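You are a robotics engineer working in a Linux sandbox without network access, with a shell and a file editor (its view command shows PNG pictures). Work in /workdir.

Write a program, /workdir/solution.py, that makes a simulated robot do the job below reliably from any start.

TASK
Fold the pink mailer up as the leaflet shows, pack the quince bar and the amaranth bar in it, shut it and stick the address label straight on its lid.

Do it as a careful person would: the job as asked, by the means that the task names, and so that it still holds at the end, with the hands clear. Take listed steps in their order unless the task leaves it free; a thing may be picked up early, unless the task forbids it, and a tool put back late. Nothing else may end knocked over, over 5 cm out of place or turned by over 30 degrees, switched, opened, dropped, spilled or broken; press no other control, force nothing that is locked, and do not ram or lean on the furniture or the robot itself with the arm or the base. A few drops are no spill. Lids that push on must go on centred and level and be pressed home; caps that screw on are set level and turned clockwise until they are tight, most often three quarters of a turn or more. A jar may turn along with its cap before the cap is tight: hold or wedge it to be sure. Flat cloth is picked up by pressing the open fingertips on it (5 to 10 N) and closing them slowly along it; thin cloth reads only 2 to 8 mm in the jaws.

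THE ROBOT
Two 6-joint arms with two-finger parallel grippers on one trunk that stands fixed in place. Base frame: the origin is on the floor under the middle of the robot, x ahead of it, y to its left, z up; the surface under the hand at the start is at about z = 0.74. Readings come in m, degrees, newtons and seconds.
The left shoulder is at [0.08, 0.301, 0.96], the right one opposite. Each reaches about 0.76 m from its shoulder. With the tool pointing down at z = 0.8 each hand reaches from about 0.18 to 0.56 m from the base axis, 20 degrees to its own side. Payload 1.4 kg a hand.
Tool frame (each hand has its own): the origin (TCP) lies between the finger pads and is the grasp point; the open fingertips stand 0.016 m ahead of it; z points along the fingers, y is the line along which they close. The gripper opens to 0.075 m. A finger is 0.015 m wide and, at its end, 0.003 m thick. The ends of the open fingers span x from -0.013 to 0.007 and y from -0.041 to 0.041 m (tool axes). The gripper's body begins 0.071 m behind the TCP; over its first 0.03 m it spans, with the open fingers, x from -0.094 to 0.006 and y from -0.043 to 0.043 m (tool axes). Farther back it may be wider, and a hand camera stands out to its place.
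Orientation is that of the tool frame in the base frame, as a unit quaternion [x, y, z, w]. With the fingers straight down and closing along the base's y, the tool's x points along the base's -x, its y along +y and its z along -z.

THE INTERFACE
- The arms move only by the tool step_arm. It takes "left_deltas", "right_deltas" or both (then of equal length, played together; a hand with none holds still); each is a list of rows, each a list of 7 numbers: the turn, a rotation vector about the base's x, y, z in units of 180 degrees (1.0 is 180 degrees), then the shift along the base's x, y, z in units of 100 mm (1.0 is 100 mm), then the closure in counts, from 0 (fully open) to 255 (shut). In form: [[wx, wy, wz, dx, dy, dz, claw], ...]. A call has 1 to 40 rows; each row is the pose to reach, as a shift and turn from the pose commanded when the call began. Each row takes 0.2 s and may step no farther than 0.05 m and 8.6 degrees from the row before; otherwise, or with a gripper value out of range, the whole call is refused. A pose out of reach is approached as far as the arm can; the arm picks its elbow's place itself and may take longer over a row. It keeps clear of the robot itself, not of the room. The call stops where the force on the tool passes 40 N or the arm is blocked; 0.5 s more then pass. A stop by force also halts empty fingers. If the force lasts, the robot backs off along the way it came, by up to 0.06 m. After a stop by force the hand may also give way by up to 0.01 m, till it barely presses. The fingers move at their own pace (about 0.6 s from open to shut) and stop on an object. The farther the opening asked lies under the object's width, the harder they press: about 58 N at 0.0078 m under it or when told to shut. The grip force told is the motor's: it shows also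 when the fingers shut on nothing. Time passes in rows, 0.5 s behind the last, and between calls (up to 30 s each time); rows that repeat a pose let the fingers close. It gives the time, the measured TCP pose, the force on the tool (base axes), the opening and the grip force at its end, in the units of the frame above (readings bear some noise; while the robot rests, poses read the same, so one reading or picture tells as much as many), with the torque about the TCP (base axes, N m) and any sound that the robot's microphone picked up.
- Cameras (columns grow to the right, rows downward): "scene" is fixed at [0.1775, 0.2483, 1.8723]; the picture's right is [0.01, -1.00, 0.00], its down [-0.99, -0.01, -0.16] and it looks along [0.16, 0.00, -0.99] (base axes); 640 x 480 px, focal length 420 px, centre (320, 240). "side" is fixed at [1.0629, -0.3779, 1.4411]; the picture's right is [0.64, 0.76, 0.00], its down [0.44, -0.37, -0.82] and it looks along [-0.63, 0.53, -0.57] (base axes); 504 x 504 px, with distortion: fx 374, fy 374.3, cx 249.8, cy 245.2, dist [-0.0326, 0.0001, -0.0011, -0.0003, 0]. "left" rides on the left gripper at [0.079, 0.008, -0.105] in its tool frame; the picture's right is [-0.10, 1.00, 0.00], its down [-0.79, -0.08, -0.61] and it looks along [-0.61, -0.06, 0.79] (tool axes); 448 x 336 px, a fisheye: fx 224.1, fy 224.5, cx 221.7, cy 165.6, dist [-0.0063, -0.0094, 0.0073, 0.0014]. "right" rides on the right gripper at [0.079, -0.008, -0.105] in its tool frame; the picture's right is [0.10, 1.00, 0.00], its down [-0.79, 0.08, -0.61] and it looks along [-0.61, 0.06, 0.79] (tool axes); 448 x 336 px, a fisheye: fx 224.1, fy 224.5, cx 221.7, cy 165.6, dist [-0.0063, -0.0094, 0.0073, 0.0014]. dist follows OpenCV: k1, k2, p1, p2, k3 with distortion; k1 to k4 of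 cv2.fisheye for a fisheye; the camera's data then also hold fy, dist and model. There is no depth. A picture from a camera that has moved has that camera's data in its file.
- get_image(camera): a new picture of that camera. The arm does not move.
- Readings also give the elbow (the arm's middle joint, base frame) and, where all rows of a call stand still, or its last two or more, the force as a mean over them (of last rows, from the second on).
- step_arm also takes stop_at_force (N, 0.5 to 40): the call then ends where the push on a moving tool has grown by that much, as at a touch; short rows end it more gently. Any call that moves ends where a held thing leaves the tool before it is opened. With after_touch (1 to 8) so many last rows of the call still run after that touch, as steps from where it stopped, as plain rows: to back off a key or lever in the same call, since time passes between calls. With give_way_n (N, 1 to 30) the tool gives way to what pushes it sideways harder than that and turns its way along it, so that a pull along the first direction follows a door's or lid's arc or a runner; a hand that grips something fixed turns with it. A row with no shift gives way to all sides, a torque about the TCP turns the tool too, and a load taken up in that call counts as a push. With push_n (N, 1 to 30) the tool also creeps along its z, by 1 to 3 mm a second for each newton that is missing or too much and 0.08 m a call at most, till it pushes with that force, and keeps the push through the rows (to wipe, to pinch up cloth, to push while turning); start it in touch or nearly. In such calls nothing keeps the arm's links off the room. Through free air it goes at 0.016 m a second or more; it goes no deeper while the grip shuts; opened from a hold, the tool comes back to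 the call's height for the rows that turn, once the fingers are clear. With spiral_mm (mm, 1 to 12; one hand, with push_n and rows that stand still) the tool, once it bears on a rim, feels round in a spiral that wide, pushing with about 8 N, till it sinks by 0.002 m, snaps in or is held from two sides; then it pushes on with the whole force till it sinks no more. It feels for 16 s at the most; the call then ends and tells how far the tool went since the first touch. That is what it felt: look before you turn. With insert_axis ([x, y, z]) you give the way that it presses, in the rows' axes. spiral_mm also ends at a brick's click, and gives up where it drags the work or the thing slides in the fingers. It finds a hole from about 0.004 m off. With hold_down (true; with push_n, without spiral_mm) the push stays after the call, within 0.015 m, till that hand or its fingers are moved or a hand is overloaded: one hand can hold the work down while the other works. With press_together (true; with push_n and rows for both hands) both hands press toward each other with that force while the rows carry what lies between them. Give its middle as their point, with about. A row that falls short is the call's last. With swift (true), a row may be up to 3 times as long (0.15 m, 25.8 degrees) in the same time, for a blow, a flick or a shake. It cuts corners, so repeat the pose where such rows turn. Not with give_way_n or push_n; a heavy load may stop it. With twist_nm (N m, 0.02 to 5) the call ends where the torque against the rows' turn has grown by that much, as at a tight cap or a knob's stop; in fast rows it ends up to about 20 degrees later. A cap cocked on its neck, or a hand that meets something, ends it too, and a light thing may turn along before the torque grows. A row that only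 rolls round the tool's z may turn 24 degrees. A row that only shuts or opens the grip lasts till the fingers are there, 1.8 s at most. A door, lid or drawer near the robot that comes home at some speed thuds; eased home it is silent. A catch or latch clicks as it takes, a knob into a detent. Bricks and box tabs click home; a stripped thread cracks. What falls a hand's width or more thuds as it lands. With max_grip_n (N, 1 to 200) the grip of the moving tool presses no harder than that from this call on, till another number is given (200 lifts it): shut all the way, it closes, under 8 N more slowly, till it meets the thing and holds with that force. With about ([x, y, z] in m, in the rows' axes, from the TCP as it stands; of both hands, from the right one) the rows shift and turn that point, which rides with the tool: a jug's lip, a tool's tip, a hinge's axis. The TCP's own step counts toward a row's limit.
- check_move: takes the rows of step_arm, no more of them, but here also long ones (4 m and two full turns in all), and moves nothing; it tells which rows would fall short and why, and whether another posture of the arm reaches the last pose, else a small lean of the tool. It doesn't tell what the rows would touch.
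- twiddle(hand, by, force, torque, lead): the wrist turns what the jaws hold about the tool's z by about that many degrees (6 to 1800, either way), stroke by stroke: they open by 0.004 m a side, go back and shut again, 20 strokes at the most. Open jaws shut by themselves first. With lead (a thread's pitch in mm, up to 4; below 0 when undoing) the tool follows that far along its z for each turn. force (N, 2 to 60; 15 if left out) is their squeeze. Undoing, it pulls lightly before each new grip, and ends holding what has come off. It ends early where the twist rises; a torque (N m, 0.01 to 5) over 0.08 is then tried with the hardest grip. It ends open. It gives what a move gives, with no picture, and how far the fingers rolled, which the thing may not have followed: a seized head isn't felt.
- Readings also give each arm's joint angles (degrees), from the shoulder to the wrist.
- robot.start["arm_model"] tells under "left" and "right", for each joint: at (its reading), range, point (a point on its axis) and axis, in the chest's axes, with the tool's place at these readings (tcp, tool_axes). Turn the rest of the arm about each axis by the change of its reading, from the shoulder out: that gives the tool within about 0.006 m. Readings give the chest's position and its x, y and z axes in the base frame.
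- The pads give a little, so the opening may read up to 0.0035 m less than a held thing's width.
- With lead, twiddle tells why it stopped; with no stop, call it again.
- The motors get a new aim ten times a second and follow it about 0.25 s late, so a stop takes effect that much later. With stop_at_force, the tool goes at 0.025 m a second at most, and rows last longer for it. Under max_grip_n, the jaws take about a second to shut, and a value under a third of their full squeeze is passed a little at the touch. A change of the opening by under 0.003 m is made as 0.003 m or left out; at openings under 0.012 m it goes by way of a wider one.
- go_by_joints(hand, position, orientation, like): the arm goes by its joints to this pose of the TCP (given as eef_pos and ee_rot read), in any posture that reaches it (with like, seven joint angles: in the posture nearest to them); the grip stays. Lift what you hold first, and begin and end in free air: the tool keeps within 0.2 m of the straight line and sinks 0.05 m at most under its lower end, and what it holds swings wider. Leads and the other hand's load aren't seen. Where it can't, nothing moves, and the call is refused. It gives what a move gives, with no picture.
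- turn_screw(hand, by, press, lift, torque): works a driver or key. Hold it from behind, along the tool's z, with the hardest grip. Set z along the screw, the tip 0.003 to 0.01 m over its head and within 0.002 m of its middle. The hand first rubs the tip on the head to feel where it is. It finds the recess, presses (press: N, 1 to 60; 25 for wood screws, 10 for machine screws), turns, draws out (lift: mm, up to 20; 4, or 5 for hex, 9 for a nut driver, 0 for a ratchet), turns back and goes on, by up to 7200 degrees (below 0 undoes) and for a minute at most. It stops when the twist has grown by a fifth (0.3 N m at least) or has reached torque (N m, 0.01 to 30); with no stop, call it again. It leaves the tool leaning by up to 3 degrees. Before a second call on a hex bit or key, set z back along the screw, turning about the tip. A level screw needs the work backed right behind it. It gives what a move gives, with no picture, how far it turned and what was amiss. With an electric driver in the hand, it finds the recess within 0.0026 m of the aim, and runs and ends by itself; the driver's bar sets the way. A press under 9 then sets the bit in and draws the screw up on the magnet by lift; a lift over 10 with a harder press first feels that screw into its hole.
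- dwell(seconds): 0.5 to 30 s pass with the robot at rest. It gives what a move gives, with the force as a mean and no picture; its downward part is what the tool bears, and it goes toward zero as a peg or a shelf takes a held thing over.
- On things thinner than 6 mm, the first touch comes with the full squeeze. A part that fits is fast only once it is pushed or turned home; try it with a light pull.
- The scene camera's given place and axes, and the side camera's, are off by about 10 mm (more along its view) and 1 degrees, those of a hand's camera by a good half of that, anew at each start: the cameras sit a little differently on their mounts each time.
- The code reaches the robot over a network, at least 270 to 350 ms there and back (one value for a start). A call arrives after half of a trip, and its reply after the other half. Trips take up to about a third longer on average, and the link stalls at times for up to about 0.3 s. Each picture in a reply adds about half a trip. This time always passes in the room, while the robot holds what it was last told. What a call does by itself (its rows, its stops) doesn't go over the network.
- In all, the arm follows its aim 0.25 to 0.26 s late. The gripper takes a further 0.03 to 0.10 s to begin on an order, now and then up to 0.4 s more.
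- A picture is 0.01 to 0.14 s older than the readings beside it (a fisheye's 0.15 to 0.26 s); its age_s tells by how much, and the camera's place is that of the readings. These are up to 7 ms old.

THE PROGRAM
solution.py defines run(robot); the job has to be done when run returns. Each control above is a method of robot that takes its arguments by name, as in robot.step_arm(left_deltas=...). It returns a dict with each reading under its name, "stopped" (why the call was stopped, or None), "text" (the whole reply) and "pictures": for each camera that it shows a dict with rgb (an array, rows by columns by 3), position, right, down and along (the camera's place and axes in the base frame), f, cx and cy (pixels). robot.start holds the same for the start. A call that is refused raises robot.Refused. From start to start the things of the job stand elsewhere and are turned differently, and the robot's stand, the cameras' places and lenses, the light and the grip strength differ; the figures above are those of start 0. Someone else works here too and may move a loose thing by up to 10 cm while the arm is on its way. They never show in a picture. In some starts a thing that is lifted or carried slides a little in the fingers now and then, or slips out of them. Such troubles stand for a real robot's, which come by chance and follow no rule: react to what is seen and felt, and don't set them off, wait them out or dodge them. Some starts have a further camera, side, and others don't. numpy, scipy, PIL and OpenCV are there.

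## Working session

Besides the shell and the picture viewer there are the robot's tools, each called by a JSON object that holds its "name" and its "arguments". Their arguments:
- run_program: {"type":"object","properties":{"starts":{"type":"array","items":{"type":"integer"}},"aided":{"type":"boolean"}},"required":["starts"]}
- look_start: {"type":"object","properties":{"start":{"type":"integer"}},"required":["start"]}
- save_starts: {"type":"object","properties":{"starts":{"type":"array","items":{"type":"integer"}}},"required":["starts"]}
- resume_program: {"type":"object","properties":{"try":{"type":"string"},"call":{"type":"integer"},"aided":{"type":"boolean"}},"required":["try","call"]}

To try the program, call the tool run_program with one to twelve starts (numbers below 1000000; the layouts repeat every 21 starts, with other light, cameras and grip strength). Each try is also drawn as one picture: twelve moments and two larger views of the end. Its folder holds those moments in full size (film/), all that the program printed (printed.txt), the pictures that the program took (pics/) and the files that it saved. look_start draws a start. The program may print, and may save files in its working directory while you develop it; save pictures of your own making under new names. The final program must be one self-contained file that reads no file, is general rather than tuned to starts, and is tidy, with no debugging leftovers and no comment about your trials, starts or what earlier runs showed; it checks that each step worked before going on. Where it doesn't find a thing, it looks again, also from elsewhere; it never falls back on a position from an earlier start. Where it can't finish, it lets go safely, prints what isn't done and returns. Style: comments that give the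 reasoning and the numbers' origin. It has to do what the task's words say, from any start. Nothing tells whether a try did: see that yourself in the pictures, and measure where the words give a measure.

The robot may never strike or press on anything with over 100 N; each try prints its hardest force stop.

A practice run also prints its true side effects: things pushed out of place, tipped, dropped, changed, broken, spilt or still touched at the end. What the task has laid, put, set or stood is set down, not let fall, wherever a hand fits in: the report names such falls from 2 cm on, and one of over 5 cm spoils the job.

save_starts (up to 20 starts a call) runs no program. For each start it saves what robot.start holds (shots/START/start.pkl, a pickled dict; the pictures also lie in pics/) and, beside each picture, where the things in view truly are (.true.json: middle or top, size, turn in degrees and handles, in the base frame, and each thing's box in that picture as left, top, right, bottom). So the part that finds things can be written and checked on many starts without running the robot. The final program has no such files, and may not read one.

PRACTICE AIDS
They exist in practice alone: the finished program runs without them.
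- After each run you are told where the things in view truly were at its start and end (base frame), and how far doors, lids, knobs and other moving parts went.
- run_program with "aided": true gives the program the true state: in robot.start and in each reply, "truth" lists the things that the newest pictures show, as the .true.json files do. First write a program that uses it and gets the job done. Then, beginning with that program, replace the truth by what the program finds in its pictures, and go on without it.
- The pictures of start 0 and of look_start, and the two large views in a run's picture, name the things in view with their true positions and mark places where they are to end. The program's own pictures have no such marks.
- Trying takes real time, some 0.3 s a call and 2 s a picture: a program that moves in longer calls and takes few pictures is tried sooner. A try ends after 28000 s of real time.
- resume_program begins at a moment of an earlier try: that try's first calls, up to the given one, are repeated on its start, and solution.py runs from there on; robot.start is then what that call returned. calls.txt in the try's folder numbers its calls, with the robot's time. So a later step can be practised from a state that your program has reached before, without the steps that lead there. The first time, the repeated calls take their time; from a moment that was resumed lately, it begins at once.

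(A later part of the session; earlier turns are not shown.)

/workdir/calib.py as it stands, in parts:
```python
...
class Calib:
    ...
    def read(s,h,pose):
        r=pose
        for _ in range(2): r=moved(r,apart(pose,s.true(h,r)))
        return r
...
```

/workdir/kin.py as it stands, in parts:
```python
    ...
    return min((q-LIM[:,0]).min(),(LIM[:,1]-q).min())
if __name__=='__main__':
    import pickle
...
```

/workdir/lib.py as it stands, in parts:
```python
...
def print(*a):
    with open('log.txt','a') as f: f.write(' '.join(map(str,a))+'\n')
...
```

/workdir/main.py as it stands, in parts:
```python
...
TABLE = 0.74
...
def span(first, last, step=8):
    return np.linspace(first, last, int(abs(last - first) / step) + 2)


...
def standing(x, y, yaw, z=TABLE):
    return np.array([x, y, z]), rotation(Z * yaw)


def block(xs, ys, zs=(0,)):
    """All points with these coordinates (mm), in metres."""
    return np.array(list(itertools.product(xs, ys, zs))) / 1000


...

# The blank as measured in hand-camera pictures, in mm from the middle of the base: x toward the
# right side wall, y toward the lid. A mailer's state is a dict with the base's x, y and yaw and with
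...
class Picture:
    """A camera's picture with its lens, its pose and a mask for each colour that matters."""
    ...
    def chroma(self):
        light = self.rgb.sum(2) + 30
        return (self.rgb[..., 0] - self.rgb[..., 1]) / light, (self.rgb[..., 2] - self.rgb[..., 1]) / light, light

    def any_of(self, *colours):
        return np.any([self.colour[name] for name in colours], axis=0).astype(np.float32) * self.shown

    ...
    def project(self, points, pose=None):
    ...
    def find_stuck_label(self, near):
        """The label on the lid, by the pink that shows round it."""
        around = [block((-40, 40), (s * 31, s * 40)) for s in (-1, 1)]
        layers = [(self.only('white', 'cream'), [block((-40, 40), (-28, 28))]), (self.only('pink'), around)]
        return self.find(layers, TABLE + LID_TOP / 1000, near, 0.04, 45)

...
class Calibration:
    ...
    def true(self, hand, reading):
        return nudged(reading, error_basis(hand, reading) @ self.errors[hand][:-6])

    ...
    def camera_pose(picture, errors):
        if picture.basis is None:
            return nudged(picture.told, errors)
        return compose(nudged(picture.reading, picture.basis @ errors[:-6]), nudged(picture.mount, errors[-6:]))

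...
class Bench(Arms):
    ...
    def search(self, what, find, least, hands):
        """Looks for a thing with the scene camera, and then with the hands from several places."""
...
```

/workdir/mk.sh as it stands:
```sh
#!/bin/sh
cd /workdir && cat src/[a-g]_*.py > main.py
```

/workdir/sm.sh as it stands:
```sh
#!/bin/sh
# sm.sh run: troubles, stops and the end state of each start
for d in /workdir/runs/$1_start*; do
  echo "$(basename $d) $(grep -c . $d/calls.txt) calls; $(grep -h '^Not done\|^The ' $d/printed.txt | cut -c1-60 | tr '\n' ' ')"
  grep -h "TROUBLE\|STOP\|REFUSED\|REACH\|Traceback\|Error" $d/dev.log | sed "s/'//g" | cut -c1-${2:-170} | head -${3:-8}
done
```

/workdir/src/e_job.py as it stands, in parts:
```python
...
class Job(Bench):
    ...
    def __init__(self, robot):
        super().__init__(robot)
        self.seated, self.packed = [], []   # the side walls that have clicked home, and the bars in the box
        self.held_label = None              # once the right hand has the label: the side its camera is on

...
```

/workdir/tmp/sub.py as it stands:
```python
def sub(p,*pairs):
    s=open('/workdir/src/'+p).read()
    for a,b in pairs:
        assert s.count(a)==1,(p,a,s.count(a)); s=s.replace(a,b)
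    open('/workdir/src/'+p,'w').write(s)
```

```bash
cd /workdir/tmp && python3 - <<'E'
from sub import sub
sub('e_job.py',("        self.seated, self.packed = [], []   # the side walls that have clicked home, and the bars in the box\n","        self.packed = []                    # the bars in the box\n"))
E
cd ..; ./mk.sh; sed -n 176,414p src/e_job.py
```

```text
            self.park()
        views = [view for view in views if view]
        if any(sum(view.camera == hand for view in views) < 3 for hand in HANDS):
            raise Trouble('the hands do not see the blank clearly')
        after = self.overview()
        first, last = (picture.find_mailer(self.box, 0.15, 15) for picture in (before, after))
        if np.hypot(first.x - last.x, first.y - last.y) > 0.005 or abs(wrap(first.yaw - last.yaw)) > 1.5:
            raise Trouble('the blank was moved while the hands were viewing it')
        self.box = self.calibration.add(views, self.box)
        after.pose = self.calibration.camera_pose(after, self.calibration.errors['scene'])
        self.table = after.find_table()

    def back_off(self):
        """From wherever a step broke off: lets go, draws the fingers straight back and parks."""
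        paths = {hand: [RELAX, Aim(gap=min(self.width(hand) + 12, OPEN)), STILL] for hand in HANDS}
        self.move(paths, max_grip_n=200)
        for hand in HANDS:
            way = [self.aim[hand]]
            while way[-1].tip[2] < TABLE + 0.14:
                way.append(self.raised(hand, way[-1], 0.008 * Z - 0.008 * way[-1].axes[:, 2] * (len(way) < 6)))
            for _ in range(10):             # out to the side, clear of the lid, as far as the wrist can follow
                aim = self.raised(hand, way[-1], -0.01 * SIGN[hand] * Y)
                if SIGN[hand] * aim.tip[1] > -0.25 and self.reachable(hand, *aim[:2], 2):
                    way.append(aim)
            self.go(hand, *way)
        self.park()
        for hand in HANDS:
            self.settle(hand)


class Job(Bench):
    """The steps. Each begins with the hands parked and a fresh look, so that it can be tried again."""

    def __init__(self, robot):
        super().__init__(robot)
        self.packed = []                    # the bars in the box
        self.held_label = None              # once the right hand has the label: the side its camera is on

    def attempt(self, name, step, tries=6):
        """Runs a step, backing off and starting it over after any trouble; tells whether it got done."""
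        for _ in range(tries):
            try:
                step()
                return True
            except Trouble as trouble:
                print(f'Trouble while trying to {name}: {trouble}')
            for _ in range(3):
                try:
                    self.back_off()
                    break
                except Trouble as trouble:
                    print(f'Trouble while backing off: {trouble}')
        return False

    # ------------------------------------------------------------------------------- getting ready

    def survey(self):
        self.find_blank()
        self.calibrate(5)
        self.find_label()

    def find_blank(self):
        found = self.search('the blank', lambda picture: picture.find_mailer(
            {'x': 0.45, 'y': 0, 'yaw': 0}, 0.35, 180), 0.5, HANDS)
        self.box = dict(zip(PLACE, found))

    def find_label(self):
        self.label = self.search(
            'the label', lambda picture: picture.find_label((0.45, -0.3, 0), 0.35, 180), 0.78, [RIGHT])

    def see_bar(self, name, picture, near=(0.45, 0.25), reach=0.45):
        picture.shown *= picture.tabletop(self.table)           # the room around has the same colours
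        return picture.find_bar(name, near, reach)

    def find_bar(self, name):
        return self.search(f'the {name}', partial(self.see_bar, name), 0.5, [LEFT])

    def bar_grip(self, bar, for_packing):
        """Tool axes that take a bar across its width, as upright as the reach allows, or None.

        Only a lean of 12 degrees along the bar fits between the mailer's walls.
        """
        tip = np.array([bar.x, bar.y, TABLE + 0.006])
        leans = [(0, 12)] if for_packing else itertools.product((0, 7, -7), (12, 22, 0, 32, -12, 42, -22))
        ends = sorted((bar.yaw, bar.yaw + 180), key=lambda end: abs(wrap(end - heading(LEFT, tip))))
        for (across, tilt), end in itertools.product(leans, ends):
            axes = rotation(toward(end) * across) @ lean(end, tilt, end + 180)
            if all(self.reachable(LEFT, tip + Z * up, axes, 6) for up in (0, 0.08)):
                return axes
        return None

    def rake_in(self, bar):
        """Draws a bar that lies beyond the grip's reach 8 cm nearer, with the shut fingers behind it."""
        out = heading(LEFT, np.array(bar[:2]))
        behind = np.array([bar.x, bar.y, TABLE + 0.01]) + 0.062 * toward(out)
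        axes = next((axes for axes in (lean(out, tilt, out + 180) for tilt in range(20, 60, 5))
                     if self.reachable(LEFT, behind + 0.04 * Z, axes, 3)), None)
        if axes is None:
            raise Trouble('a bar lies out of reach')
        self.go(LEFT, *self.swing(LEFT, Aim(behind + 0.04 * Z, axes, 0)), speed=0.2)
        self.go(LEFT, Aim(behind), Aim(behind - 0.11 * toward(out)), Aim(behind - 0.09 * toward(out) + 0.08 * Z),
                speed=0.06)

    def take_bar(self, name, bar, for_packing):
        """Grips a bar; gives the bar's yaw as the hand's camera saw it just before."""
        for _ in range(4):
            axes = self.bar_grip(bar, for_packing)
            if axes is None:
                raise Trouble(f'the {name} lies where the hand cannot take it')
            tip = np.array([bar.x, bar.y, TABLE + 0.006])
            self.go(LEFT, *self.swing(LEFT, Aim(tip + 0.08 * Z, axes, OPEN)), STILL, speed=0.2)
            seen = self.see_bar(name, self.picture(LEFT), bar, 0.14)
            if seen.score < 0.4:
                raise Trouble(f'the {name} is no longer where it was')
            turn = wrap(2 * (seen.yaw - bar.yaw)) / 2
            settled = np.hypot(seen.x - bar.x, seen.y - bar.y) < 0.015 and abs(turn) < 6
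            bar = seen
            if settled:
                break
        tip = np.array([bar.x, bar.y, TABLE + max(0.006, lowest(axes, OPEN) + 0.003)])
        self.go(LEFT, Aim(tip + 0.03 * Z, rotation(Z * turn) @ axes), Aim(tip), speed=0.07)
        # Shut on a corner of a bar that has been moved meanwhile, the jaws would throw it over.
        seen = self.see_bar(name, self.picture(LEFT), bar, 0.04)
        if np.hypot(seen.x - bar.x, seen.y - bar.y) > 0.015:
            raise Trouble(f'the {name} does not lie between the fingers')
        self.go(LEFT, SHUT, STILL, STILL, STILL, max_grip_n=18)
        if 14 < self.width(LEFT) < 24:      # it stands on edge: a finger at its top lays it over
            aside = max((s * 0.06 * toward(bar.yaw + 90) for s in (-1, 1)), key=lambda by: self.inside_table(tip + by))
            self.go(LEFT, Aim(gap=OPEN), Aim(tip + 0.03 * Z), Aim(tip + 0.03 * Z + aside), speed=0.05)
        if not 41 < self.width(LEFT) < 50:
            raise Trouble(f'the jaws have not closed on the {name}')
        return bar

    def free_place(self, bar, held, others):
        """Where the hand that holds this bar at the aim `held` can lay it aside, and take it again."""
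        for yaw, (x, y), end in itertools.product((0, 20, -20), BAR_PLACES, (0, 180)):
            there = Aim(np.array([x, y, held.tip[2]]), rotation(Z * (yaw + end - bar.yaw)) @ held.axes)
            roll = joints(LEFT, *there[:2])[5] - joints(LEFT, *held[:2])[5]
            if (self.inside_table((x, y)) > 0.028 and abs(roll) < 130 and self.reachable(LEFT, *there[:2], 6)
                    and all(np.hypot(x - other.x, y - other.y) > 0.108 for other in others)
                    and self.lies_aside(Found(x + 0.01, y - 0.015, yaw, 1), ASIDE)):
                return there
        raise Trouble('there is no free place for a bar')

    def lies_aside(self, bar, limit):
        nearest = bar.y - np.abs(cos_sin(bar.yaw)) @ (0.023, 0.043)
        return nearest > limit and self.bar_grip(bar, True) is not None

    def set_aside(self, name, limit=ASIDE):
        """Leaves a bar left of y = limit, and so that it can be taken for packing."""
        for _ in range(5):
            bar = self.find_bar(name)
            if self.lies_aside(bar, limit):
                return bar
            if self.bar_grip(bar, False) is None:
                self.rake_in(bar)
                continue
            others = [self.find_bar(other) for other in BARS if other != name and other not in self.packed]
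            bar = self.take_bar(name, bar, False)
            place, axes = self.free_place(bar, self.aim[LEFT], others)[:2]
            # 32 mm clears the other bar, and is no height to fall from.
            self.go(LEFT, self.shifted(LEFT, 0.032 * Z), speed=0.06)
            self.go(LEFT, *self.swing(LEFT, Aim(place + 0.032 * Z, axes)), Aim(place + 0.008 * Z), speed=0.12)
            self.go(LEFT, Aim(place), Aim(gap=66), STILL, Aim(place + 0.08 * Z), speed=0.06, max_grip_n=200)
        raise Trouble(f'the {name} does not stay where it is put')

    def clear_table(self):
        for name in sorted(BARS, key=lambda name: -self.find_bar(name).y):
            self.set_aside(name)

    @cache
    def poking(self, hand, x, y):
        """The most upright tool axes for fingertips on the table at this place, or None."""
        point = np.array([x, y, TABLE])
        # The camera may have to dodge the feeder or the chest.
        for roll in (0, 25, -25, 50, -50) if self.inside_table(point) > 0.022 else ():
            axes = self.leaning(hand, point + 0.02 * Z, lean(0, 0, heading(hand, point) + 180 + roll), 10)
            if axes is not None and axes[2, 2] < -0.86 and self.off_feeder(point, axes):
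                return axes
        return None

    def blank_way(self, station):
        """The blank's places on its way: it turns only near the station, clear of feeder, bars and robot."""
        first = np.array([*self.at(*HUB * 1000)[:2], self.box['yaw']])
        turn = wrap(station[2] - first[2])
        last = np.array([*compose(standing(*station), (HUB, np.eye(3)))[0][:2], first[2] + turn])
        corners = [first, last + (0.015, -0.01, -turn), last + (0.015, -0.01, 0), last]
        if abs(turn) < 15:
            del corners[1:3]
        hubs = [hub for a, b in zip(corners, corners[1:])
                for hub in np.linspace(a, b, int(max(abs(b - a) / (0.012, 0.012, 4))) + 2)[1:]]
        return [(*(hub[:2] - (rotation(Z * hub[2]) @ HUB)[:2]), hub[2]) for hub in [first, *hubs]]

    def plan_stroke(self, way):
        """Each hand's aims on the blank, from the pair of spots that gets farthest along the way."""
        tips = np.array([SPOTS @ axes.T + origin for origin, axes in (standing(*place) for place in way)])
        cells = np.round(tips[..., :2] / 0.02) * 0.02
        axes = {hand: [[self.poking(hand, *cell) for cell in row] for row in cells] for hand in HANDS}
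        left, right = (np.array([[0 if a is None else -a[2, 2] for a in row] for row in axes[hand]]) for hand in HANDS)
        upright = left[:, :, None] * right[:, None, :]
        # Side by side, the hands need 0.19 m. Of equal pairs, the wider and more upright one is best.
        width = tips[:, :, None, 1] - tips[:, None, :, 1]
        # One finger may slip on the card, so neither may go so far that it alone drags the blank off the table.
        room = self.inside_table(self.at(*HUB * 1000)) - 0.035
        safe = tips[0, :, 0] - tips[..., 0] < max(room, 0.02)
        possible = np.cumprod((upright > 0) & (width > 0.19) & safe[:, :, None] & safe[:, None, :], axis=0)
        pair = np.unravel_index((possible * (upright + 0.3 * np.minimum(width, 0.26))).sum(0).argmax(), width.shape[1:])
        count = possible[:, pair[0], pair[1]].sum()
        if count < 2:
            raise Trouble('the hands cannot reach the blank')
        return {hand: [Aim(tips[k, spot] + Z * (CARD / 1000 + lowest(axes[hand][k][spot])), axes[hand][k][spot], 0)
                       for k in range(count)] for hand, spot in zip(HANDS, pair)}

    def bring_blank(self):
        """Slides and turns the flat blank to its first station, and calibrates there more finely."""
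        station = self.on_table(FOR_WALLS)
        for _ in range(25):
            self.find_blank()
            self.look()
            if not self.off_station(station):
                return self.calibrate(8)
            aims = self.plan_stroke(self.blank_way(station)[:15])
            self.move({hand: self.swing(hand, self.raised(hand, first, 0.1 * Z)) + [Aim(first.tip + 0.01 * Z, first.axes)]
                       for hand, (first, *_) in aims.items()}, speed=0.2)
            self.look_again()
            self.move({hand: [aims[hand][0], Aim(push=-10 * Z), STILL] for hand in HANDS}, speed=0.015)
            strokes = {}
            for hand, stroke in aims.items():
                # The stroke keeps the height at which the card was felt. The card lags some 20 mm behind.
                felt, last = Z * (self.tip(hand) - stroke[0].tip), stroke[-1]
                onward = (last.tip - stroke[-5:][0].tip) * (1, 1, 0)
                onward *= 0.019 / max(np.linalg.norm(onward), 0.012)
                strokes[hand] = [Aim(aim.tip + felt, aim.axes, push=-8 * Z) for aim in stroke] + [
                    Aim(last.tip + felt + onward), RELAX, Aim(last.tip + felt + onward + 0.006 * Z)]
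            with suppress(Trouble):         # the next look shows how far a stroke has got
                self.move(strokes, speed=0.065)
            self.move({hand: [self.raised(hand, self.aim[hand], 0.1 * Z)] for hand in HANDS}, speed=0.15)
        raise Trouble('the blank does not come to its station')
```

{"name": "run_program", "arguments": {"starts": [106,107,109,110,111,138], "aided": true}}

```text
start 106: the program ran to its end; ended at 1397 s after 491 calls; force stops 0; side effects: none; picture: runs/129_start106/film.png
truly, at the start (base frame, m): pink mailer middle [0.464, -0.028, 0.741], turned -83.0 degrees; quince bar middle [0.438, 0.374, 0.75], turned -72.0 degrees; pink mailer inside top [0.468, -0.027, 0.743], turned -83.0 degrees; amaranth bar middle [0.634, 0.421, 0.749], turned -158.0 degrees; address label middle [0.471, -0.412, 0.815], turned -58.0 degrees; label feeder middle [0.508, -0.389, 0.777], turned -58.0 degrees; pink mailer right inner wall middle [0.487, -0.222, 0.741], turned to -0.0 degrees (shut 90.0, open 0.0); pink mailer right wall top middle [0.483, -0.186, 0.741], turned to -0.0 degrees (shut 90.0, open 0.0); pink mailer right front ear middle [0.393, -0.145, 0.741], turned to -0.0 degrees (shut 90.0, open 0.0); pink mailer right outer wall middle [0.478, -0.149, 0.741], turned to -0.0 degrees (shut 90.0, open 0.0); pink mailer left inner wall middle [0.44, 0.167, 0.741], turned to -0.0 degrees (shut 90.0, open 0.0)
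truly, at the end (base frame, m): pink mailer middle [0.441, 0.082, 0.741], turned -63.0 degrees; quince bar middle [0.44, 0.075, 0.753], turned -64.0 degrees; pink mailer inside top [0.444, 0.084, 0.743], turned -63.0 degrees; amaranth bar middle [0.439, 0.078, 0.772], turned 117.0 degrees; address label middle [0.448, 0.062, 0.809], turned -64.0 degrees; label feeder middle [0.508, -0.389, 0.777], turned -58.0 degrees
truly, parts that move: pink mailer right inner wall turns from 90 (shut) to 0 (open) degrees: -0 at the start, -0.6 to 110 on the way, 85.5 at the end; pink mailer right wall top turns from 90 (shut) to 0 (open) degrees: -0 at the start, -0 to 99.3 on the way, 93.9 at the end; pink mailer right front ear turns from 90 (shut) to 0 (open) degrees: -0 at the start, -26.8 to 156.4 on the way, 89.5 at the end; pink mailer right outer wall turns from 90 (shut) to 0 (open) degrees: -0 at the start, -0.1 to 90.4 on the way, 89.6 at the end; pink mailer left inner wall turns from 90 (shut) to 0 (open) degrees: -0 at the start, -0 to 105.2 on the way, 88.2 at the end; pink mailer front wall turns from 90 (shut) to 0 (open) degrees: 0 at the start, -0.4 to 146.3 on the way, 89.3 at the end; pink mailer left front ear turns from 90 (shut) to 0 (open) degrees: -0 at the start, -26.8 to 164.1 on the way, 89.5 at the end; pink mailer left outer wall turns from 90 (shut) to 0 (open) degrees: -0 at the start, -0.6 to 90.5 on the way, 89.6 at the end
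The mailer is folded, packed, shut and labelled.

start 107: the program ran to its end; ended at 1374 s after 478 calls; force stops 0; side effects: none; picture: runs/129_start107/film.png
truly, at the start (base frame, m): pink mailer middle [0.375, -0.019, 0.741], turned -68.0 degrees; quince bar middle [0.354, 0.323, 0.75], turned 17.0 degrees; pink mailer inside top [0.378, -0.018, 0.743], turned -68.0 degrees; amaranth bar middle [0.543, 0.259, 0.749], turned -116.0 degrees; address label middle [0.458, -0.297, 0.815], turned -123.0 degrees; pink mailer right front ear middle [0.337, -0.15, 0.741], turned to -0.0 degrees (shut 90.0, open 0.0); pink mailer front wall middle [0.296, -0.051, 0.741], turned to 0.0 degrees (shut 90.0, open 0.0); pink mailer right outer wall middle [0.421, -0.133, 0.741], turned to -0.0 degrees (shut 90.0, open 0.0); pink mailer right wall top middle [0.435, -0.167, 0.741], turned to -0.0 degrees (shut 90.0, open 0.0); pink mailer left inner wall middle [0.301, 0.163, 0.741], turned to -0.0 degrees (shut 90.0, open 0.0); pink mailer left wall top middle [0.315, 0.129, 0.741], turned to -0.0 degrees (shut 90.0, open 0.0); pink mailer left outer wall middle [0.329, 0.094, 0.741], turned to -0.0 degrees (shut 90.0, open 0.0); pink mailer right inner wall middle [0.448, -0.201, 0.741], turned to -0.0 degrees (shut 90.0, open 0.0); pink mailer left front ear middle [0.256, 0.049, 0.741], turned to -0.0 degrees (shut 90.0, open 0.0); pink mailer right back ear middle [0.493, -0.088, 0.741], turned to 0.0 degrees (shut 90.0, open 0.0); pink mailer back wall middle [0.454, 0.013, 0.741], turned to -0.0 degrees (shut 90.0, open 0.0)
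truly, at the end (base frame, m): pink mailer middle [0.397, 0.073, 0.741], turned -81.0 degrees; quince bar middle [0.396, 0.068, 0.753], turned -81.0 degrees; pink mailer inside top [0.401, 0.074, 0.743], turned -81.0 degrees; amaranth bar middle [0.397, 0.068, 0.772], turned 99.0 degrees; address label middle [0.401, 0.056, 0.809], turned -82.0 degrees; label feeder middle [0.494, -0.321, 0.777], turned -123.0 degrees
truly, parts that move: pink mailer right front ear turns from 90 (shut) to 0 (open) degrees: -0 at the start, -27.9 to 153.3 on the way, 89.5 at the end; pink mailer front wall turns from 90 (shut) to 0 (open) degrees: 0 at the start, -0.5 to 146.9 on the way, 89.3 at the end; pink mailer right outer wall turns from 90 (shut) to 0 (open) degrees: -0 at the start, -0.1 to 90.4 on the way, 89.6 at the end; pink mailer right wall top turns from 90 (shut) to 0 (open) degrees: -0 at the start, -0 to 98.4 on the way, 93.8 at the end; pink mailer left inner wall turns from 90 (shut) to 0 (open) degrees: -0 at the start, -0.1 to 110.7 on the way, 87.4 at the end; pink mailer left wall top turns from 90 (shut) to 0 (open) degrees: -0 at the start, -14.7 to 97.7 on the way, 92 at the end; pink mailer left outer wall turns from 90 (shut) to 0 (open) degrees: -0 at the start, -0.1 to 90.5 on the way, 89.6 at the end; pink mailer right inner wall turns from 90 (shut) to 0 (open) degrees: -0 at the start, -0.1 to 112 on the way, 85.6 at the end
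The mailer is folded, packed, shut and labelled.

start 109: the program ran to its end; ended at 1504 s after 517 calls; force stops 0; side effects: none; picture: runs/129_start109/film.png
truly, at the start (base frame, m): pink mailer middle [0.437, 0.025, 0.741], turned 142.0 degrees; quince bar middle [0.43, 0.295, 0.75], turned -56.0 degrees; pink mailer inside top [0.434, 0.022, 0.743], turned 142.0 degrees; amaranth bar middle [0.327, 0.413, 0.749], turned 65.0 degrees; address label middle [0.48, -0.339, 0.815], turned -63.0 degrees; pink mailer right front ear middle [0.403, 0.158, 0.741], turned to -0.0 degrees (shut 90.0, open 0.0); pink mailer right wall top middle [0.31, 0.123, 0.741], turned to -0.0 degrees (shut 90.0, open 0.0); pink mailer right inner wall middle [0.281, 0.145, 0.741], turned to -0.0 degrees (shut 90.0, open 0.0); pink mailer right outer wall middle [0.34, 0.1, 0.741], turned to -0.0 degrees (shut 90.0, open 0.0); pink mailer front wall middle [0.489, 0.093, 0.741], turned to 0.0 degrees (shut 90.0, open 0.0); pink mailer right back ear middle [0.3, 0.025, 0.741], turned to 0.0 degrees (shut 90.0, open 0.0); pink mailer back wall middle [0.385, -0.042, 0.741], turned to -0.0 degrees (shut 90.0, open 0.0); label feeder middle [0.518, -0.319, 0.777], turned -63.0 degrees; pink mailer right lid wing middle [0.253, -0.046, 0.741], turned to 0.0 degrees (shut 90.0, open 0.0); pink mailer tuck flap middle [0.284, -0.172, 0.741], turned to -0.0 degrees (shut 90.0, open 0.0); pink mailer left front ear middle [0.573, 0.026, 0.741], turned to -0.0 degrees (shut 90.0, open 0.0)
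truly, at the end (base frame, m): pink mailer middle [0.426, 0.081, 0.741], turned -61.0 degrees; quince bar middle [0.425, 0.079, 0.753], turned -59.0 degrees; pink mailer inside top [0.429, 0.082, 0.743], turned -61.0 degrees; amaranth bar middle [0.426, 0.077, 0.772], turned -59.0 degrees; address label middle [0.436, 0.063, 0.809], turned -59.0 degrees; label feeder middle [0.518, -0.319, 0.777], turned -63.0 degrees
truly, parts that move: pink mailer right front ear turns from 90 (shut) to 0 (open) degrees: -0 at the start, -27.9 to 154.2 on the way, 89.8 at the end; pink mailer right wall top turns from 90 (shut) to 0 (open) degrees: -0 at the start, -0 to 99.3 on the way, 94.2 at the end; pink mailer right inner wall turns from 90 (shut) to 0 (open) degrees: -0 at the start, -0 to 110.1 on the way, 85.2 at the end; pink mailer right outer wall turns from 90 (shut) to 0 (open) degrees: -0 at the start, -0.1 to 90.4 on the way, 89.6 at the end; pink mailer front wall turns from 90 (shut) to 0 (open) degrees: 0 at the start, -0.6 to 147.1 on the way, 89.3 at the end; pink mailer right back ear turns from 90 (shut) to 0 (open) degrees: 0 at the start, -33.4 to 163.8 on the way, 90 at the end; pink mailer back wall turns from 90 (shut) to 0 (open) degrees: -0 at the start, -0.1 to 148.4 on the way, 91.1 at the end; pink mailer right lid wing turns from 90 (shut) to 0 (open) degrees: 0 at the start, -4.5 to 154.8 on the way, 91.6 at the end
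Trouble while trying to pack the quince bar: the quince bar does not lie between the fingers
The mailer is folded, packed, shut and labelled.

start 110: the program ran to its end; ended at 1430 s after 496 calls; force stops 0; side effects: none; picture: runs/129_start110/film.png
truly, at the start (base frame, m): pink mailer middle [0.476, 0.067, 0.741], turned 89.0 degrees; quince bar middle [0.472, 0.348, 0.75], turned 98.0 degrees; pink mailer inside top [0.472, 0.067, 0.743], turned 89.0 degrees; amaranth bar middle [0.599, 0.294, 0.749], turned 46.0 degrees; address label middle [0.401, -0.391, 0.815], turned -105.0 degrees; pink mailer left lid wing middle [0.305, -0.032, 0.741], turned to 0.0 degrees (shut 90.0, open 0.0); pink mailer left back ear middle [0.39, -0.039, 0.741], turned to 0.0 degrees (shut 90.0, open 0.0); pink mailer tuck flap middle [0.227, 0.072, 0.741], turned to -0.0 degrees (shut 90.0, open 0.0); pink mailer lid middle [0.307, 0.07, 0.741], turned to -0.0 degrees (shut 90.0, open 0.0); pink mailer back wall middle [0.39, 0.068, 0.741], turned to -0.0 degrees (shut 90.0, open 0.0); pink mailer left wall top middle [0.473, -0.093, 0.741], turned to -0.0 degrees (shut 90.0, open 0.0); pink mailer left outer wall middle [0.474, -0.056, 0.741], turned to -0.0 degrees (shut 90.0, open 0.0); pink mailer left inner wall middle [0.472, -0.13, 0.741], turned to -0.0 degrees (shut 90.0, open 0.0); pink mailer right lid wing middle [0.309, 0.172, 0.741], turned to 0.0 degrees (shut 90.0, open 0.0); pink mailer right back ear middle [0.394, 0.176, 0.741], turned to 0.0 degrees (shut 90.0, open 0.0); pink mailer left front ear middle [0.558, -0.043, 0.741], turned to -0.0 degrees (shut 90.0, open 0.0)
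truly, at the end (base frame, m): pink mailer middle [0.395, 0.067, 0.741], turned -82.0 degrees; quince bar middle [0.395, 0.067, 0.753], turned 99.0 degrees; pink mailer inside top [0.399, 0.068, 0.743], turned -82.0 degrees; amaranth bar middle [0.395, 0.085, 0.772], turned -82.0 degrees; address label middle [0.393, 0.048, 0.809], turned -82.0 degrees; label feeder middle [0.443, -0.402, 0.777], turned -105.0 degrees
truly, parts that move: pink mailer left lid wing turns from 90 (shut) to 0 (open) degrees: 0 at the start, 0 to 153.1 on the way, 90.4 at the end; pink mailer left back ear turns from 90 (shut) to 0 (open) degrees: 0 at the start, -31.7 to 159.3 on the way, 89.5 at the end; pink mailer tuck flap turns from 90 (shut) to 0 (open) degrees: -0 at the start, -0 to 129.2 on the way, 88.1 at the end; pink mailer lid turns from 90 (shut) to 0 (open) degrees: -0 at the start, -6.8 to 91.5 on the way, 91.5 at the end; pink mailer back wall turns from 90 (shut) to 0 (open) degrees: -0 at the start, -0 to 148.1 on the way, 91.1 at the end; pink mailer left wall top turns from 90 (shut) to 0 (open) degrees: -0 at the start, -1.4 to 98.3 on the way, 91.8 at the end; pink mailer left outer wall turns from 90 (shut) to 0 (open) degrees: -0 at the start, -4 to 90.6 on the way, 89.6 at the end; pink mailer left inner wall turns from 90 (shut) to 0 (open) degrees: -0 at the start, -0 to 111.3 on the way, 87.6 at the end
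The mailer is folded, packed, shut and labelled.

start 111: the program ran to its end; ended at 1338 s after 496 calls; force stops 1, the hardest at 40 N; side effects: none; picture: runs/129_start111/film.png
truly, at the start (base frame, m): pink mailer middle [0.473, 0.004, 0.741], turned -137.0 degrees; quince bar middle [0.386, 0.225, 0.75], turned -33.0 degrees; pink mailer inside top [0.476, 0.001, 0.743], turned -137.0 degrees; amaranth bar middle [0.594, 0.403, 0.749], turned -8.0 degrees; address label middle [0.431, -0.378, 0.815], turned -67.0 degrees; pink mailer right inner wall middle [0.33, -0.131, 0.741], turned to -0.0 degrees (shut 90.0, open 0.0); pink mailer right wall top middle [0.357, -0.106, 0.741], turned to -0.0 degrees (shut 90.0, open 0.0); pink mailer front wall middle [0.415, 0.066, 0.741], turned to 0.0 degrees (shut 90.0, open 0.0); pink mailer right outer wall middle [0.384, -0.08, 0.741], turned to -0.0 degrees (shut 90.0, open 0.0); pink mailer right front ear middle [0.337, -0.009, 0.741], turned to -0.0 degrees (shut 90.0, open 0.0); pink mailer right back ear middle [0.452, -0.131, 0.741], turned to 0.0 degrees (shut 90.0, open 0.0); pink mailer left front ear middle [0.494, 0.139, 0.741], turned to -0.0 degrees (shut 90.0, open 0.0); pink mailer right lid wing middle [0.515, -0.189, 0.741], turned to 0.0 degrees (shut 90.0, open 0.0); pink mailer back wall middle [0.532, -0.059, 0.741], turned to -0.0 degrees (shut 90.0, open 0.0); pink mailer left outer wall middle [0.562, 0.088, 0.741], turned to -0.0 degrees (shut 90.0, open 0.0); label feeder middle [0.471, -0.361, 0.777], turned -67.0 degrees
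truly, at the end (base frame, m): pink mailer middle [0.393, 0.106, 0.741], turned -87.0 degrees; quince bar middle [0.408, 0.464, 0.75], turned 0.0 degrees; pink mailer inside top [0.397, 0.106, 0.743], turned -87.0 degrees; amaranth bar middle [0.539, 0.462, 0.749], turned 0.0 degrees; address label middle [0.431, -0.378, 0.815], turned -67.0 degrees; label feeder middle [0.471, -0.361, 0.777], turned -67.0 degrees; pink mailer left wall top middle [0.386, 0.237, 0.798], turned to 34.6 degrees (shut 90.0, open 0.0); pink mailer left inner wall middle [0.388, 0.206, 0.812], turned to 74.6 degrees (shut 90.0, open 0.0); pink mailer left outer wall middle [0.388, 0.215, 0.768], turned to 51.2 degrees (shut 90.0, open 0.0); pink mailer left front ear middle [0.354, 0.189, 0.777], turned to 89.2 degrees (shut 90.0, open 0.0); pink mailer left lid wing middle [0.455, 0.211, 0.858], turned to -0.8 degrees (shut 90.0, open 0.0)
truly, parts that move: pink mailer right inner wall turns from 90 (shut) to 0 (open) degrees: -0 at the start, -0.1 to -0 on the way, -0 at the end; pink mailer right wall top turns from 90 (shut) to 0 (open) degrees: -0 at the start, -0 to 0.8 on the way, 0.1 at the end; pink mailer front wall turns from 90 (shut) to 0 (open) degrees: 0 at the start, -3.8 to 136.5 on the way, 83.8 at the end; pink mailer right outer wall turns from 90 (shut) to 0 (open) degrees: -0 at the start, -0.1 to 1.6 on the way, 0.2 at the end; pink mailer right front ear turns from 90 (shut) to 0 (open) degrees: -0 at the start, -3.6 to 147.4 on the way, 85.6 at the end; pink mailer right back ear turns from 90 (shut) to 0 (open) degrees: 0 at the start, -31.7 to 172 on the way, 100.7 at the end; pink mailer left front ear turns from 90 (shut) to 0 (open) degrees: -0 at the start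, -3.6 to 171.8 on the way, 89.2 at the end; pink mailer right lid wing turns from 90 (shut) to 0 (open) degrees: 0 at the start, 0 to 0.7 on the way, 0.4 at the end
Trouble while trying to fold the left side wall: the tab of the left wall has not clicked home
Trouble while trying to fold the left side wall: the tab of the left wall has not clicked home
Trouble while trying to fold the left side wall: the tab of the left wall has not clicked home
Trouble while trying to fold the left side wall: the tab of the left wall has not clicked home
Trouble while trying to fold the left side wall: the tab of the left wall has not clicked home
Trouble while trying to fold the left side wall: the tab of the left wall has not clicked home
Not done: fold the left side wall; fold the right side wall; pack the quince bar; pack the amaranth bar; fold the right wing; fold the left wing; shut the lid; stick the label on; check that the lid has stayed shut

start 138: the program ran to its end; ended at 1469 s after 525 calls; force stops 0; side effects: none; picture: runs/129_start138/film.png
truly, at the start (base frame, m): pink mailer middle [0.46, 0.147, 0.741], turned 165.0 degrees; quince bar middle [0.262, 0.407, 0.75], turned -26.0 degrees; pink mailer inside top [0.459, 0.143, 0.743], turned 165.0 degrees; amaranth bar middle [0.571, 0.442, 0.749], turned 79.0 degrees; address label middle [0.323, -0.26, 0.815], turned -90.0 degrees; pink mailer right lid wing middle [0.318, 0.01, 0.741], turned to 0.0 degrees (shut 90.0, open 0.0); pink mailer right back ear middle [0.334, 0.094, 0.741], turned to 0.0 degrees (shut 90.0, open 0.0); pink mailer lid middle [0.416, -0.017, 0.741], turned to -0.0 degrees (shut 90.0, open 0.0); pink mailer tuck flap middle [0.396, -0.094, 0.741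], turned to -0.0 degrees (shut 90.0, open 0.0); pink mailer back wall middle [0.438, 0.064, 0.741], turned to -0.0 degrees (shut 90.0, open 0.0); pink mailer right inner wall middle [0.27, 0.198, 0.741], turned to -0.0 degrees (shut 90.0, open 0.0); pink mailer right wall top middle [0.305, 0.188, 0.741], turned to -0.0 degrees (shut 90.0, open 0.0); pink mailer right outer wall middle [0.342, 0.179, 0.741], turned to -0.0 degrees (shut 90.0, open 0.0); pink mailer right front ear middle [0.377, 0.256, 0.741], turned to -0.0 degrees (shut 90.0, open 0.0); label feeder middle [0.366, -0.26, 0.777], turned -90.0 degrees; pink mailer left lid wing middle [0.515, -0.042, 0.741], turned to 0.0 degrees (shut 90.0, open 0.0)
truly, at the end (base frame, m): pink mailer middle [0.398, 0.069, 0.741], turned -81.0 degrees; quince bar middle [0.396, 0.063, 0.753], turned -80.0 degrees; pink mailer inside top [0.402, 0.069, 0.743], turned -81.0 degrees; amaranth bar middle [0.396, 0.066, 0.772], turned -80.0 degrees; address label middle [0.323, -0.26, 0.815], turned -90.0 degrees; label feeder middle [0.366, -0.26, 0.777], turned -90.0 degrees
truly, parts that move: pink mailer right lid wing turns from 90 (shut) to 0 (open) degrees: 0 at the start, -2.2 to 153.2 on the way, 89.9 at the end; pink mailer right back ear turns from 90 (shut) to 0 (open) degrees: 0 at the start, -30.8 to 161 on the way, 90 at the end; pink mailer lid turns from 90 (shut) to 0 (open) degrees: -0 at the start, -5.2 to 91.5 on the way, 91.5 at the end; pink mailer tuck flap turns from 90 (shut) to 0 (open) degrees: -0 at the start, -0 to 122 on the way, 88.1 at the end; pink mailer back wall turns from 90 (shut) to 0 (open) degrees: -0 at the start, -0.1 to 147.9 on the way, 91.1 at the end; pink mailer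 right inner wall turns from 90 (shut) to 0 (open) degrees: -0 at the start, -0.1 to 111.6 on the way, 87.2 at the end; pink mailer right wall top turns from 90 (shut) to 0 (open) degrees: -0 at the start, -0 to 99.1 on the way, 92.2 at the end; pink mailer right outer wall turns from 90 (shut) to 0 (open) degrees: -0 at the start, -0.1 to 90.4 on the way, 89.6 at the end
Trouble while trying to set the bars aside: the quince bar does not lie between the fingers
The label sticks 41 degrees askew.
The mailer is folded, packed, shut and labelled.
```

```bash
cd /workdir; ./sm.sh 129 130; grep -h "^   held" runs/129_start*/dev.log | sed 's/np.float64//g'
```

```text
129_start106 491 calls; The mailer is folded, packed, shut and labelled. 
270 743s seat_side:1568<fold_side L[-84,-7,27]w9f5 STOP stopped in row 4 (left hand): the force on the tool changed by as much as 
129_start107 478 calls; The mailer is folded, packed, shut and labelled. 
129_start109 517 calls; The mailer is folded, packed, shut and labelled. 
   TROUBLE the quince bar does not lie between the fingers [] 1123
129_start110 496 calls; The mailer is folded, packed, shut and labelled. 
308 869s seat_side:1567<fold_side R[86,-9,26]w12f1 STOP stopped in row 1 (right hand): the held thing left the tool; the commanded
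129_start111 496 calls; Not done: fold the left side wall; fold the right side wall; 
77 190s bring_blank:1234 L[-103,-40,4]w0f10 R[157,43,6]w0f7 STOP stopped in row 16 (left hand): the force on the tool passed its l
286 790s seat_side:1568<fold_side L[-84,-12,23]w8f9 STOP stopped in row 6 (left hand): the force on the tool changed by as much as
290 797s seat_side:1567<fold_side L[-84,-12,24]w10f3 STOP stopped in row 1 (left hand): the held thing left the tool; the commande
   TROUBLE the tab of the left wall has not clicked home [] 1574
327 901s seat_side:1568<fold_side L[-86,-6,27]w8f12 STOP stopped in row 6 (left hand): the force on the tool changed by as much as
   TROUBLE the tab of the left wall has not clicked home [] 1574
358 978s seat_side:1568<fold_side L[-86,-5,26]w8f17 STOP stopped in row 6 (left hand): the force on the tool changed by as much as
363 989s seat_side:1568<fold_side L[-87,-13,20]w8f16 STOP stopped in row 6 (left hand): the force on the tool changed by as much a
129_start138 525 calls; The label sticks 41 degrees askew. The mailer is folded, packed, shut and labelled. 
   TROUBLE the quince bar does not lie between the fingers [] 1123
296 780s seat_side:1568<fold_side L[-86,-6,27]w9f4 STOP stopped in row 5 (left hand): the force on the tool changed by as much as 
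301 790s seat_side:1568<fold_side L[-85,-9,26]w8f6 STOP stopped in row 5 (left hand): the force on the tool changed by as much as 
   held [19.0, 37.0] -1.3 0.86 true mid [21, 4, 89, 0, 'tilt25']
   held [17.0, 30.0] -1.9 0.89 true mid [17, -1, 94, -1, 'tilt35']
   held [15.0, 37.0] 1.8 0.87 true mid [17, 6, 94, -1, 'tilt34']
   held [18.0, 40.0] -0.6 0.88 true mid [19, 9, 91, 1, 'tilt29']
   held [17.0, 37.0] 5.8 0.81 true mid [20, 2, 95, 1, 'tilt32']
```

```bash
cd /workdir; awk '/== stick/{f=1} f' runs/129_start138/dev.log | cut -c1-150 | head -12; python3 - <<'E'
import cv2, numpy as np, glob, json
fs=sorted(glob.glob('/workdir/runs/129_start138/pics/*_scene.png'))
im=cv2.imread(fs[-3]); print(fs[-3]); cv2.imwrite('/workdir/tmp/x.png',im)
E
```

```text
== stick the label on (call 519)
520 1455s from_above:927<stick_label scene 
   look {'x': 399, 'y': 67, 'yaw': -82} true (398, 69, -81) {}
== check that the lid has stayed shut (call 520)
521 1455s from_above:927<look scene 
   look {'x': 400, 'y': 67, 'yaw': -82, 'lid': 20, 'tuck': 88} true (398, 69, -81) {'lid': 92, 'tuck': 88}
522 1463s shut_lid:1768 R[192,9,130]w0f3 
523 1463s shut_lid:1769 right 
524 1463s from_above:927<shut_lid scene 
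   look {'x': 398, 'y': 64, 'yaw': -82, 'lid': 135, 'tuck': 6} true (398, 69, -81) {'lid': 92, 'tuck': 88}
525 1469s park:812<shut_lid R[583,-274,210]w0f3 
/workdir/runs/129_start138/pics/557_scene.png
```

View /workdir/tmp/x.png

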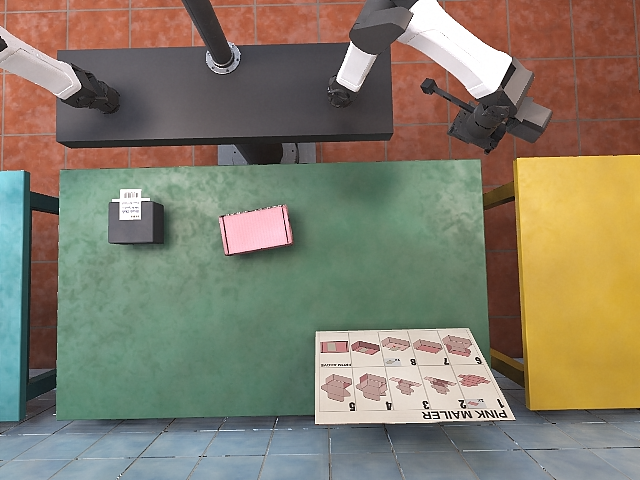

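```bash
cd /workdir; cat > tmp/lidc.py <<'E'
import sys; sys.path.insert(0,'/workdir')
import pickle, json, glob, re, os, numpy as np, cv2
from main import *
def load(f,st):
    j=json.load(open(f[:-4]+'.json')); j['rgb']=cv2.imread(f)[...,::-1]
    p=Picture(j); p.pose=st['calibration'].camera_pose(p,st['calibration'].errors['scene']); return p
def cases():
    for d in sorted(glob.glob('runs/12[0189]_start*')):
        log=open(d+'/dev.log').read(); m=re.search(r'== check that.*call (\d+)',log)
        if not m: continue
        st=pickle.load(open(f'{d}/state_{m[1]}.pkl','rb')); fs=sorted(glob.glob(d+'/pics/*_scene.png'))
        yield d,st,load(fs[-2],st)
if __name__=='__main__':
  for d,st,p in cases():
    b=st['box']; red,blue,light=p.chroma(); P=standing(b['x'],b['y'],b['yaw'],TABLE+0.07); out=[]
    for xs in ((-70,-30),(0,34)):
        pts=block(span(*xs,4),span(-30,30,4))@P[1].T+P[0]; u,v=np.round(p.project(pts)).astype(int).T
        out.append(f"raw {np.median(p.lens['rgb'][v,u],0).astype(int)} red {np.percentile(red[v,u],5):.3f} {np.percentile(red[v,u],95):.3f} blue {np.median(blue[v,u]):.3f} pink {p.colour['pink'][v,u].mean():.1f} pale {p.any_of('white','cream')[v,u].mean():.1f}")
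    near=(*(P[0]+P[1]@[.017,0,0])[:2],b['yaw']+90)
    print(d[5:],*out,f'{p.find_stuck_label(near).score:.2f}',sep='|')
E
python3 tmp/lidc.py
```

```text
121_start31|raw [212 152 156] red 0.090 0.094 blue -0.012 pink 1.0 pale 0.0|raw [229 216 206] red -0.002 0.005 blue -0.030 pink 0.0 pale 1.0|1.00
121_start35|raw [197 144 149] red 0.119 0.124 blue -0.004 pink 1.0 pale 0.0|raw [206 199 189] red 0.024 0.030 blue -0.024 pink 0.0 pale 1.0|0.97
121_start40|raw [187 128 128] red 0.116 0.124 blue -0.002 pink 1.0 pale 0.0|raw [195 181 168] red 0.014 0.083 blue -0.023 pink 0.1 pale 0.9|0.97
128_start101|raw [211 153 155] red 0.093 0.100 blue -0.009 pink 1.0 pale 0.0|raw [221 209 199] red 0.006 0.012 blue -0.025 pink 0.0 pale 1.0|1.00
128_start102|raw [203 144 144] red 0.099 0.107 blue -0.004 pink 1.0 pale 0.0|raw [213 201 188] red 0.007 0.015 blue -0.023 pink 0.0 pale 1.0|1.00
128_start108|raw [190 132 140] red 0.136 0.143 blue -0.005 pink 1.0 pale 0.0|raw [208 200 194] red 0.028 0.034 blue -0.028 pink 0.0 pale 1.0|0.96
128_start115|raw [217 139 139] red 0.100 0.108 blue -0.009 pink 1.0 pale 0.0|raw [234 204 187] red -0.004 0.012 blue -0.031 pink 0.0 pale 1.0|0.99
128_start120|raw [192 141 141] red 0.108 0.115 blue -0.005 pink 1.0 pale 0.0|raw [202 200 185] red 0.011 0.018 blue -0.026 pink 0.0 pale 1.0|0.98
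129_start106|raw [245 169 166] red 0.102 0.108 blue -0.003 pink 1.0 pale 0.0|raw [254 235 212] red -0.009 0.011 blue -0.020 pink 0.0 pale 1.0|0.99
129_start107|raw [202 146 148] red 0.100 0.105 blue -0.003 pink 1.0 pale 0.0|raw [216 206 197] red 0.006 0.018 blue -0.016 pink 0.0 pale 1.0|0.99
129_start109|raw [216 157 152] red 0.090 0.095 blue 0.002 pink 1.0 pale 0.0|raw [228 217 199] red 0.003 0.011 blue -0.010 pink 0.0 pale 1.0|1.00
129_start110|raw [182 129 141] red 0.111 0.118 blue -0.010 pink 1.0 pale 0.0|raw [196 189 189] red 0.009 0.022 blue -0.035 pink 0.0 pale 1.0|0.96
129_start138|raw [255 199 212] red 0.058 0.081 blue -0.017 pink 1.0 pale 0.6|raw [255 194 207] red 0.070 0.083 blue -0.019 pink 1.0 pale 0.2|0.66
```

```bash
cd /workdir; cat > tmp/expo.py <<'E'
import sys; sys.path.insert(0,'/workdir')
import pickle, json, glob, numpy as np, cv2
from main import *
rows=[]
for d in glob.glob('shots/*/start.pkl'):
    s=pickle.load(open(d,'rb')); p=Picture(s['pictures']['scene'])
    t=[x for x in json.load(open(glob.glob(d[:-9]+'pics/*scene.true.json')[0])) if x['name']=='pink mailer'] if glob.glob(d[:-9]+'pics/*scene.true.json') else []
    if not t: continue
    t=t[0]; P=standing(*t['centre'][:2],t['yaw']); red,blue,light=p.chroma()
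    u,v=np.round(p.project(block(span(-60,60,6),span(-60,180,6))@P[1].T+P[0])).astype(int).T
    ok=(u>=0)&(u<640)&(v>=0)&(v<480); u,v=u[ok],v[ok]; raw=p.lens['rgb'][v,u]; k=(raw[:,0]>120)&(red[v,u]>0.02)
    if k.sum()<50: continue
    rows.append((np.percentile(raw[k,1],90),np.percentile(raw[k,0],90),np.percentile(red[v,u][k],10),d))
rows.sort(reverse=True); print(len(rows))
for r in rows[:8]+rows[-2:]: print(np.round(r[:3],3),r[3])
print(sorted(round(float(r[2]),3) for r in rows)[:10])
E
ls shots/41 shots/41/pics | head -12; python3 tmp/expo.py
```

```text
shots/41:
pics
start.pkl

shots/41/pics:
000_left.json
000_left.png
000_left.true.json
000_right.json
000_right.png
000_right.true.json
000_scene.jsonTraceback (most recent call last):
  File "/workdir/tmp/expo.py", line 7, in <module>
    t=[x for x in json.load(open(glob.glob(d[:-9]+'pics/*scene.true.json')[0])) if x['name']=='pink mailer'] if glob.glob(d[:-9]+'pics/*scene.true.json') else []
                                                                                   ~^^^^^^^^
TypeError: string indices must be integers, not 'str'
```

```bash
cd /workdir; awk '/== raise the front/{f=1} /TROUBLE the tab/{n++} f&&n<1' runs/129_start111/dev.log | sed 's/<fold_side//; s/stopped in row.*asked;[^A-Z]*//; s/<raise_front//' | cut -c1-125 | grep -v "park\|from_above\|carry\|lift_side\|feel\|misfit\|level" | awk 'NR<=16 || /square|look|roll|seat|fold_side|pinch|==/' | head -70
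```

```text
== raise the front wall (call 188)
   look {'x': 369, 'y': 92, 'yaw': 0, 'front': 16, 'back': 89} true (372, 92, 0) {'front': 15, 'back': 87}
190 484s raise_front:1404 L[-35,21,10]w0f2 R[49,-127,17]w0f3 RBE=-15 back=76
191 486s pin:1262 L[-39,23,0]w0f28 
192 491s raise_front:1408 R[40,-25,33]w0f10 box=(370,102,5) front=111
193 492s overfold:1273 R[40,-14,24]w0f11 front=136
194 500s overfold:1278 RFE=-4 LFE=-4
195 504s raise_front:1410 R[42,-128,117]w0f4 front=80 RFE=-1 LFE=-1
196 510s raise_front:1412 L[-87,140,253]w0f3 
   look {'x': 367, 'y': 102, 'yaw': 6, 'front': 80, 'back': 75} true (370, 102, 5) {'front': 80, 'back': 74}
== fold the ears (call 198)
   look {'x': 367, 'y': 102, 'yaw': 6, 'front': 80, 'back': 75} true (370, 102, 5) {'front': 80, 'back': 74}
   look {'x': 386, 'y': 111, 'yaw': -58} true (389, 110, -58) {}
   look {'x': 396, 'y': 108, 'yaw': -89} true (400, 108, -90) {}
212 569s turn_in_ears:1435<fold_ears L[-35,-23,14]w0f2 R[169,-86,97]w0f1 
213 572s pin:1262<turn_in_ears L[-36,-28,-3]w0f27 
235 644s square_back:1456<fold_ears L[-77,77,23]w0f1 box=(402,108,-90) back=68
236 646s square_back:1458<fold_ears L[-78,53,25]w0f12 box=(398,109,-88) back=88
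237 649s square_back:1459<fold_ears L[-182,34,83]w0f6 
238 652s square_front:1465<fold_ears L[-79,-91,34]w0f2 lid=-2
239 654s square_front:1467<fold_ears L[-82,-63,37]w0f6 front=93
240 656s square_front:1468<fold_ears L[-167,-90,74]w0f4 front=81
   look {'x': 396, 'y': 109, 'yaw': -87} true (398, 109, -88) {}
244 670s look_closely:960<fold_ears L[-97,-27,148]w0f2 
245 670s look_closely:961<fold_ears left 
   look {'x': 393, 'y': 110, 'yaw': -88, 'LFE': 83, 'LBE': 88} true (398, 109, -88) {'LFE': 101, 'LBE': 90}
247 688s look_closely:960<fold_ears R[95,-12,149]w0f5 
248 688s look_closely:961<fold_ears right 
   look {'x': 396, 'y': 109, 'yaw': -87, 'RFE': 106, 'RBE': 90} true (398, 109, -88) {'RFE': 86, 'RBE': 102}
== fold the left side wall (call 249)
   look {'x': 395, 'y': 109, 'yaw': -87, 'back': 86, 'LO': 1, 'LT': 2, 'LI': -4} true (398, 109, -88) {'LO': 0, 'LT': 0, 'LI'
251 704s fold_side:1583 R[35,-49,83]w44f3 
252 708s pinch:1288 R[37,-48,45]w2f12 box=(405,108,-87) front=89 back=82
272 760s roll_side:1546 L[-185,-19,46]w0f4 LO=30
273 763s roll_side:1548 L[-99,-19,64]w50f3 LO=91 LT=15 LI=36
274 765s roll_side:1550 L[-71,-25,56]w68f2 LT=23 LI=65
275 767s roll_side:1552 L[-74,-26,38]w46f4 LFE=94 LO=87 LI=115
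276 768s roll_side:1552 L[-78,-19,31]w32f4 LO=90 LI=132
277 770s seat_side:1557 L[-74,-14,27]w35f2 LT=20
278 772s seat_side:1562 L[-84,-9,16]w8f5 LFE=90 LT=56 LI=123
279 774s seat_side:1566 L[-80,-12,25]w22f5 LT=45
280 777s seat_side:1567 L[-83,-14,25]w8f5 LT=58
281 779s seat_side:1568 L[-85,-16,16]w9f21 LT=61 LI=119
282 781s seat_side:1569 L[-80,-12,20]w24f2 box=(403,108,-87) LT=49
283 783s seat_side:1562 L[-85,-10,16]w8f5 LT=58 LI=122
284 785s seat_side:1566 L[-81,-13,25]w22f3 LT=49 LI=119
285 787s seat_side:1567 L[-84,-14,26]w8f2 LT=58
286 790s seat_side:1568 L[-84,-12,23]w8f9 STOP LT=61
287 792s seat_side:1569 L[-83,-11,19]w25f3 LT=52
288 794s seat_side:1562 L[-85,-8,14]w8f4 LT=58
289 795s seat_side:1566 L[-82,-12,24]w22f6 LT=51
290 797s seat_side:1567 L[-84,-12,24]w10f3 STOP stopped in row 1 (left hand): the held thing left the tool; the commanded pos
291 799s seat_side:1569 L[-83,-9,23]w24f3 LT=50 LI=117
292 800s seat_side:1572 L[-87,-40,91]w28f4 box=(401,113,-86,'tilt1') LO=54 LT=33 LI=75
```

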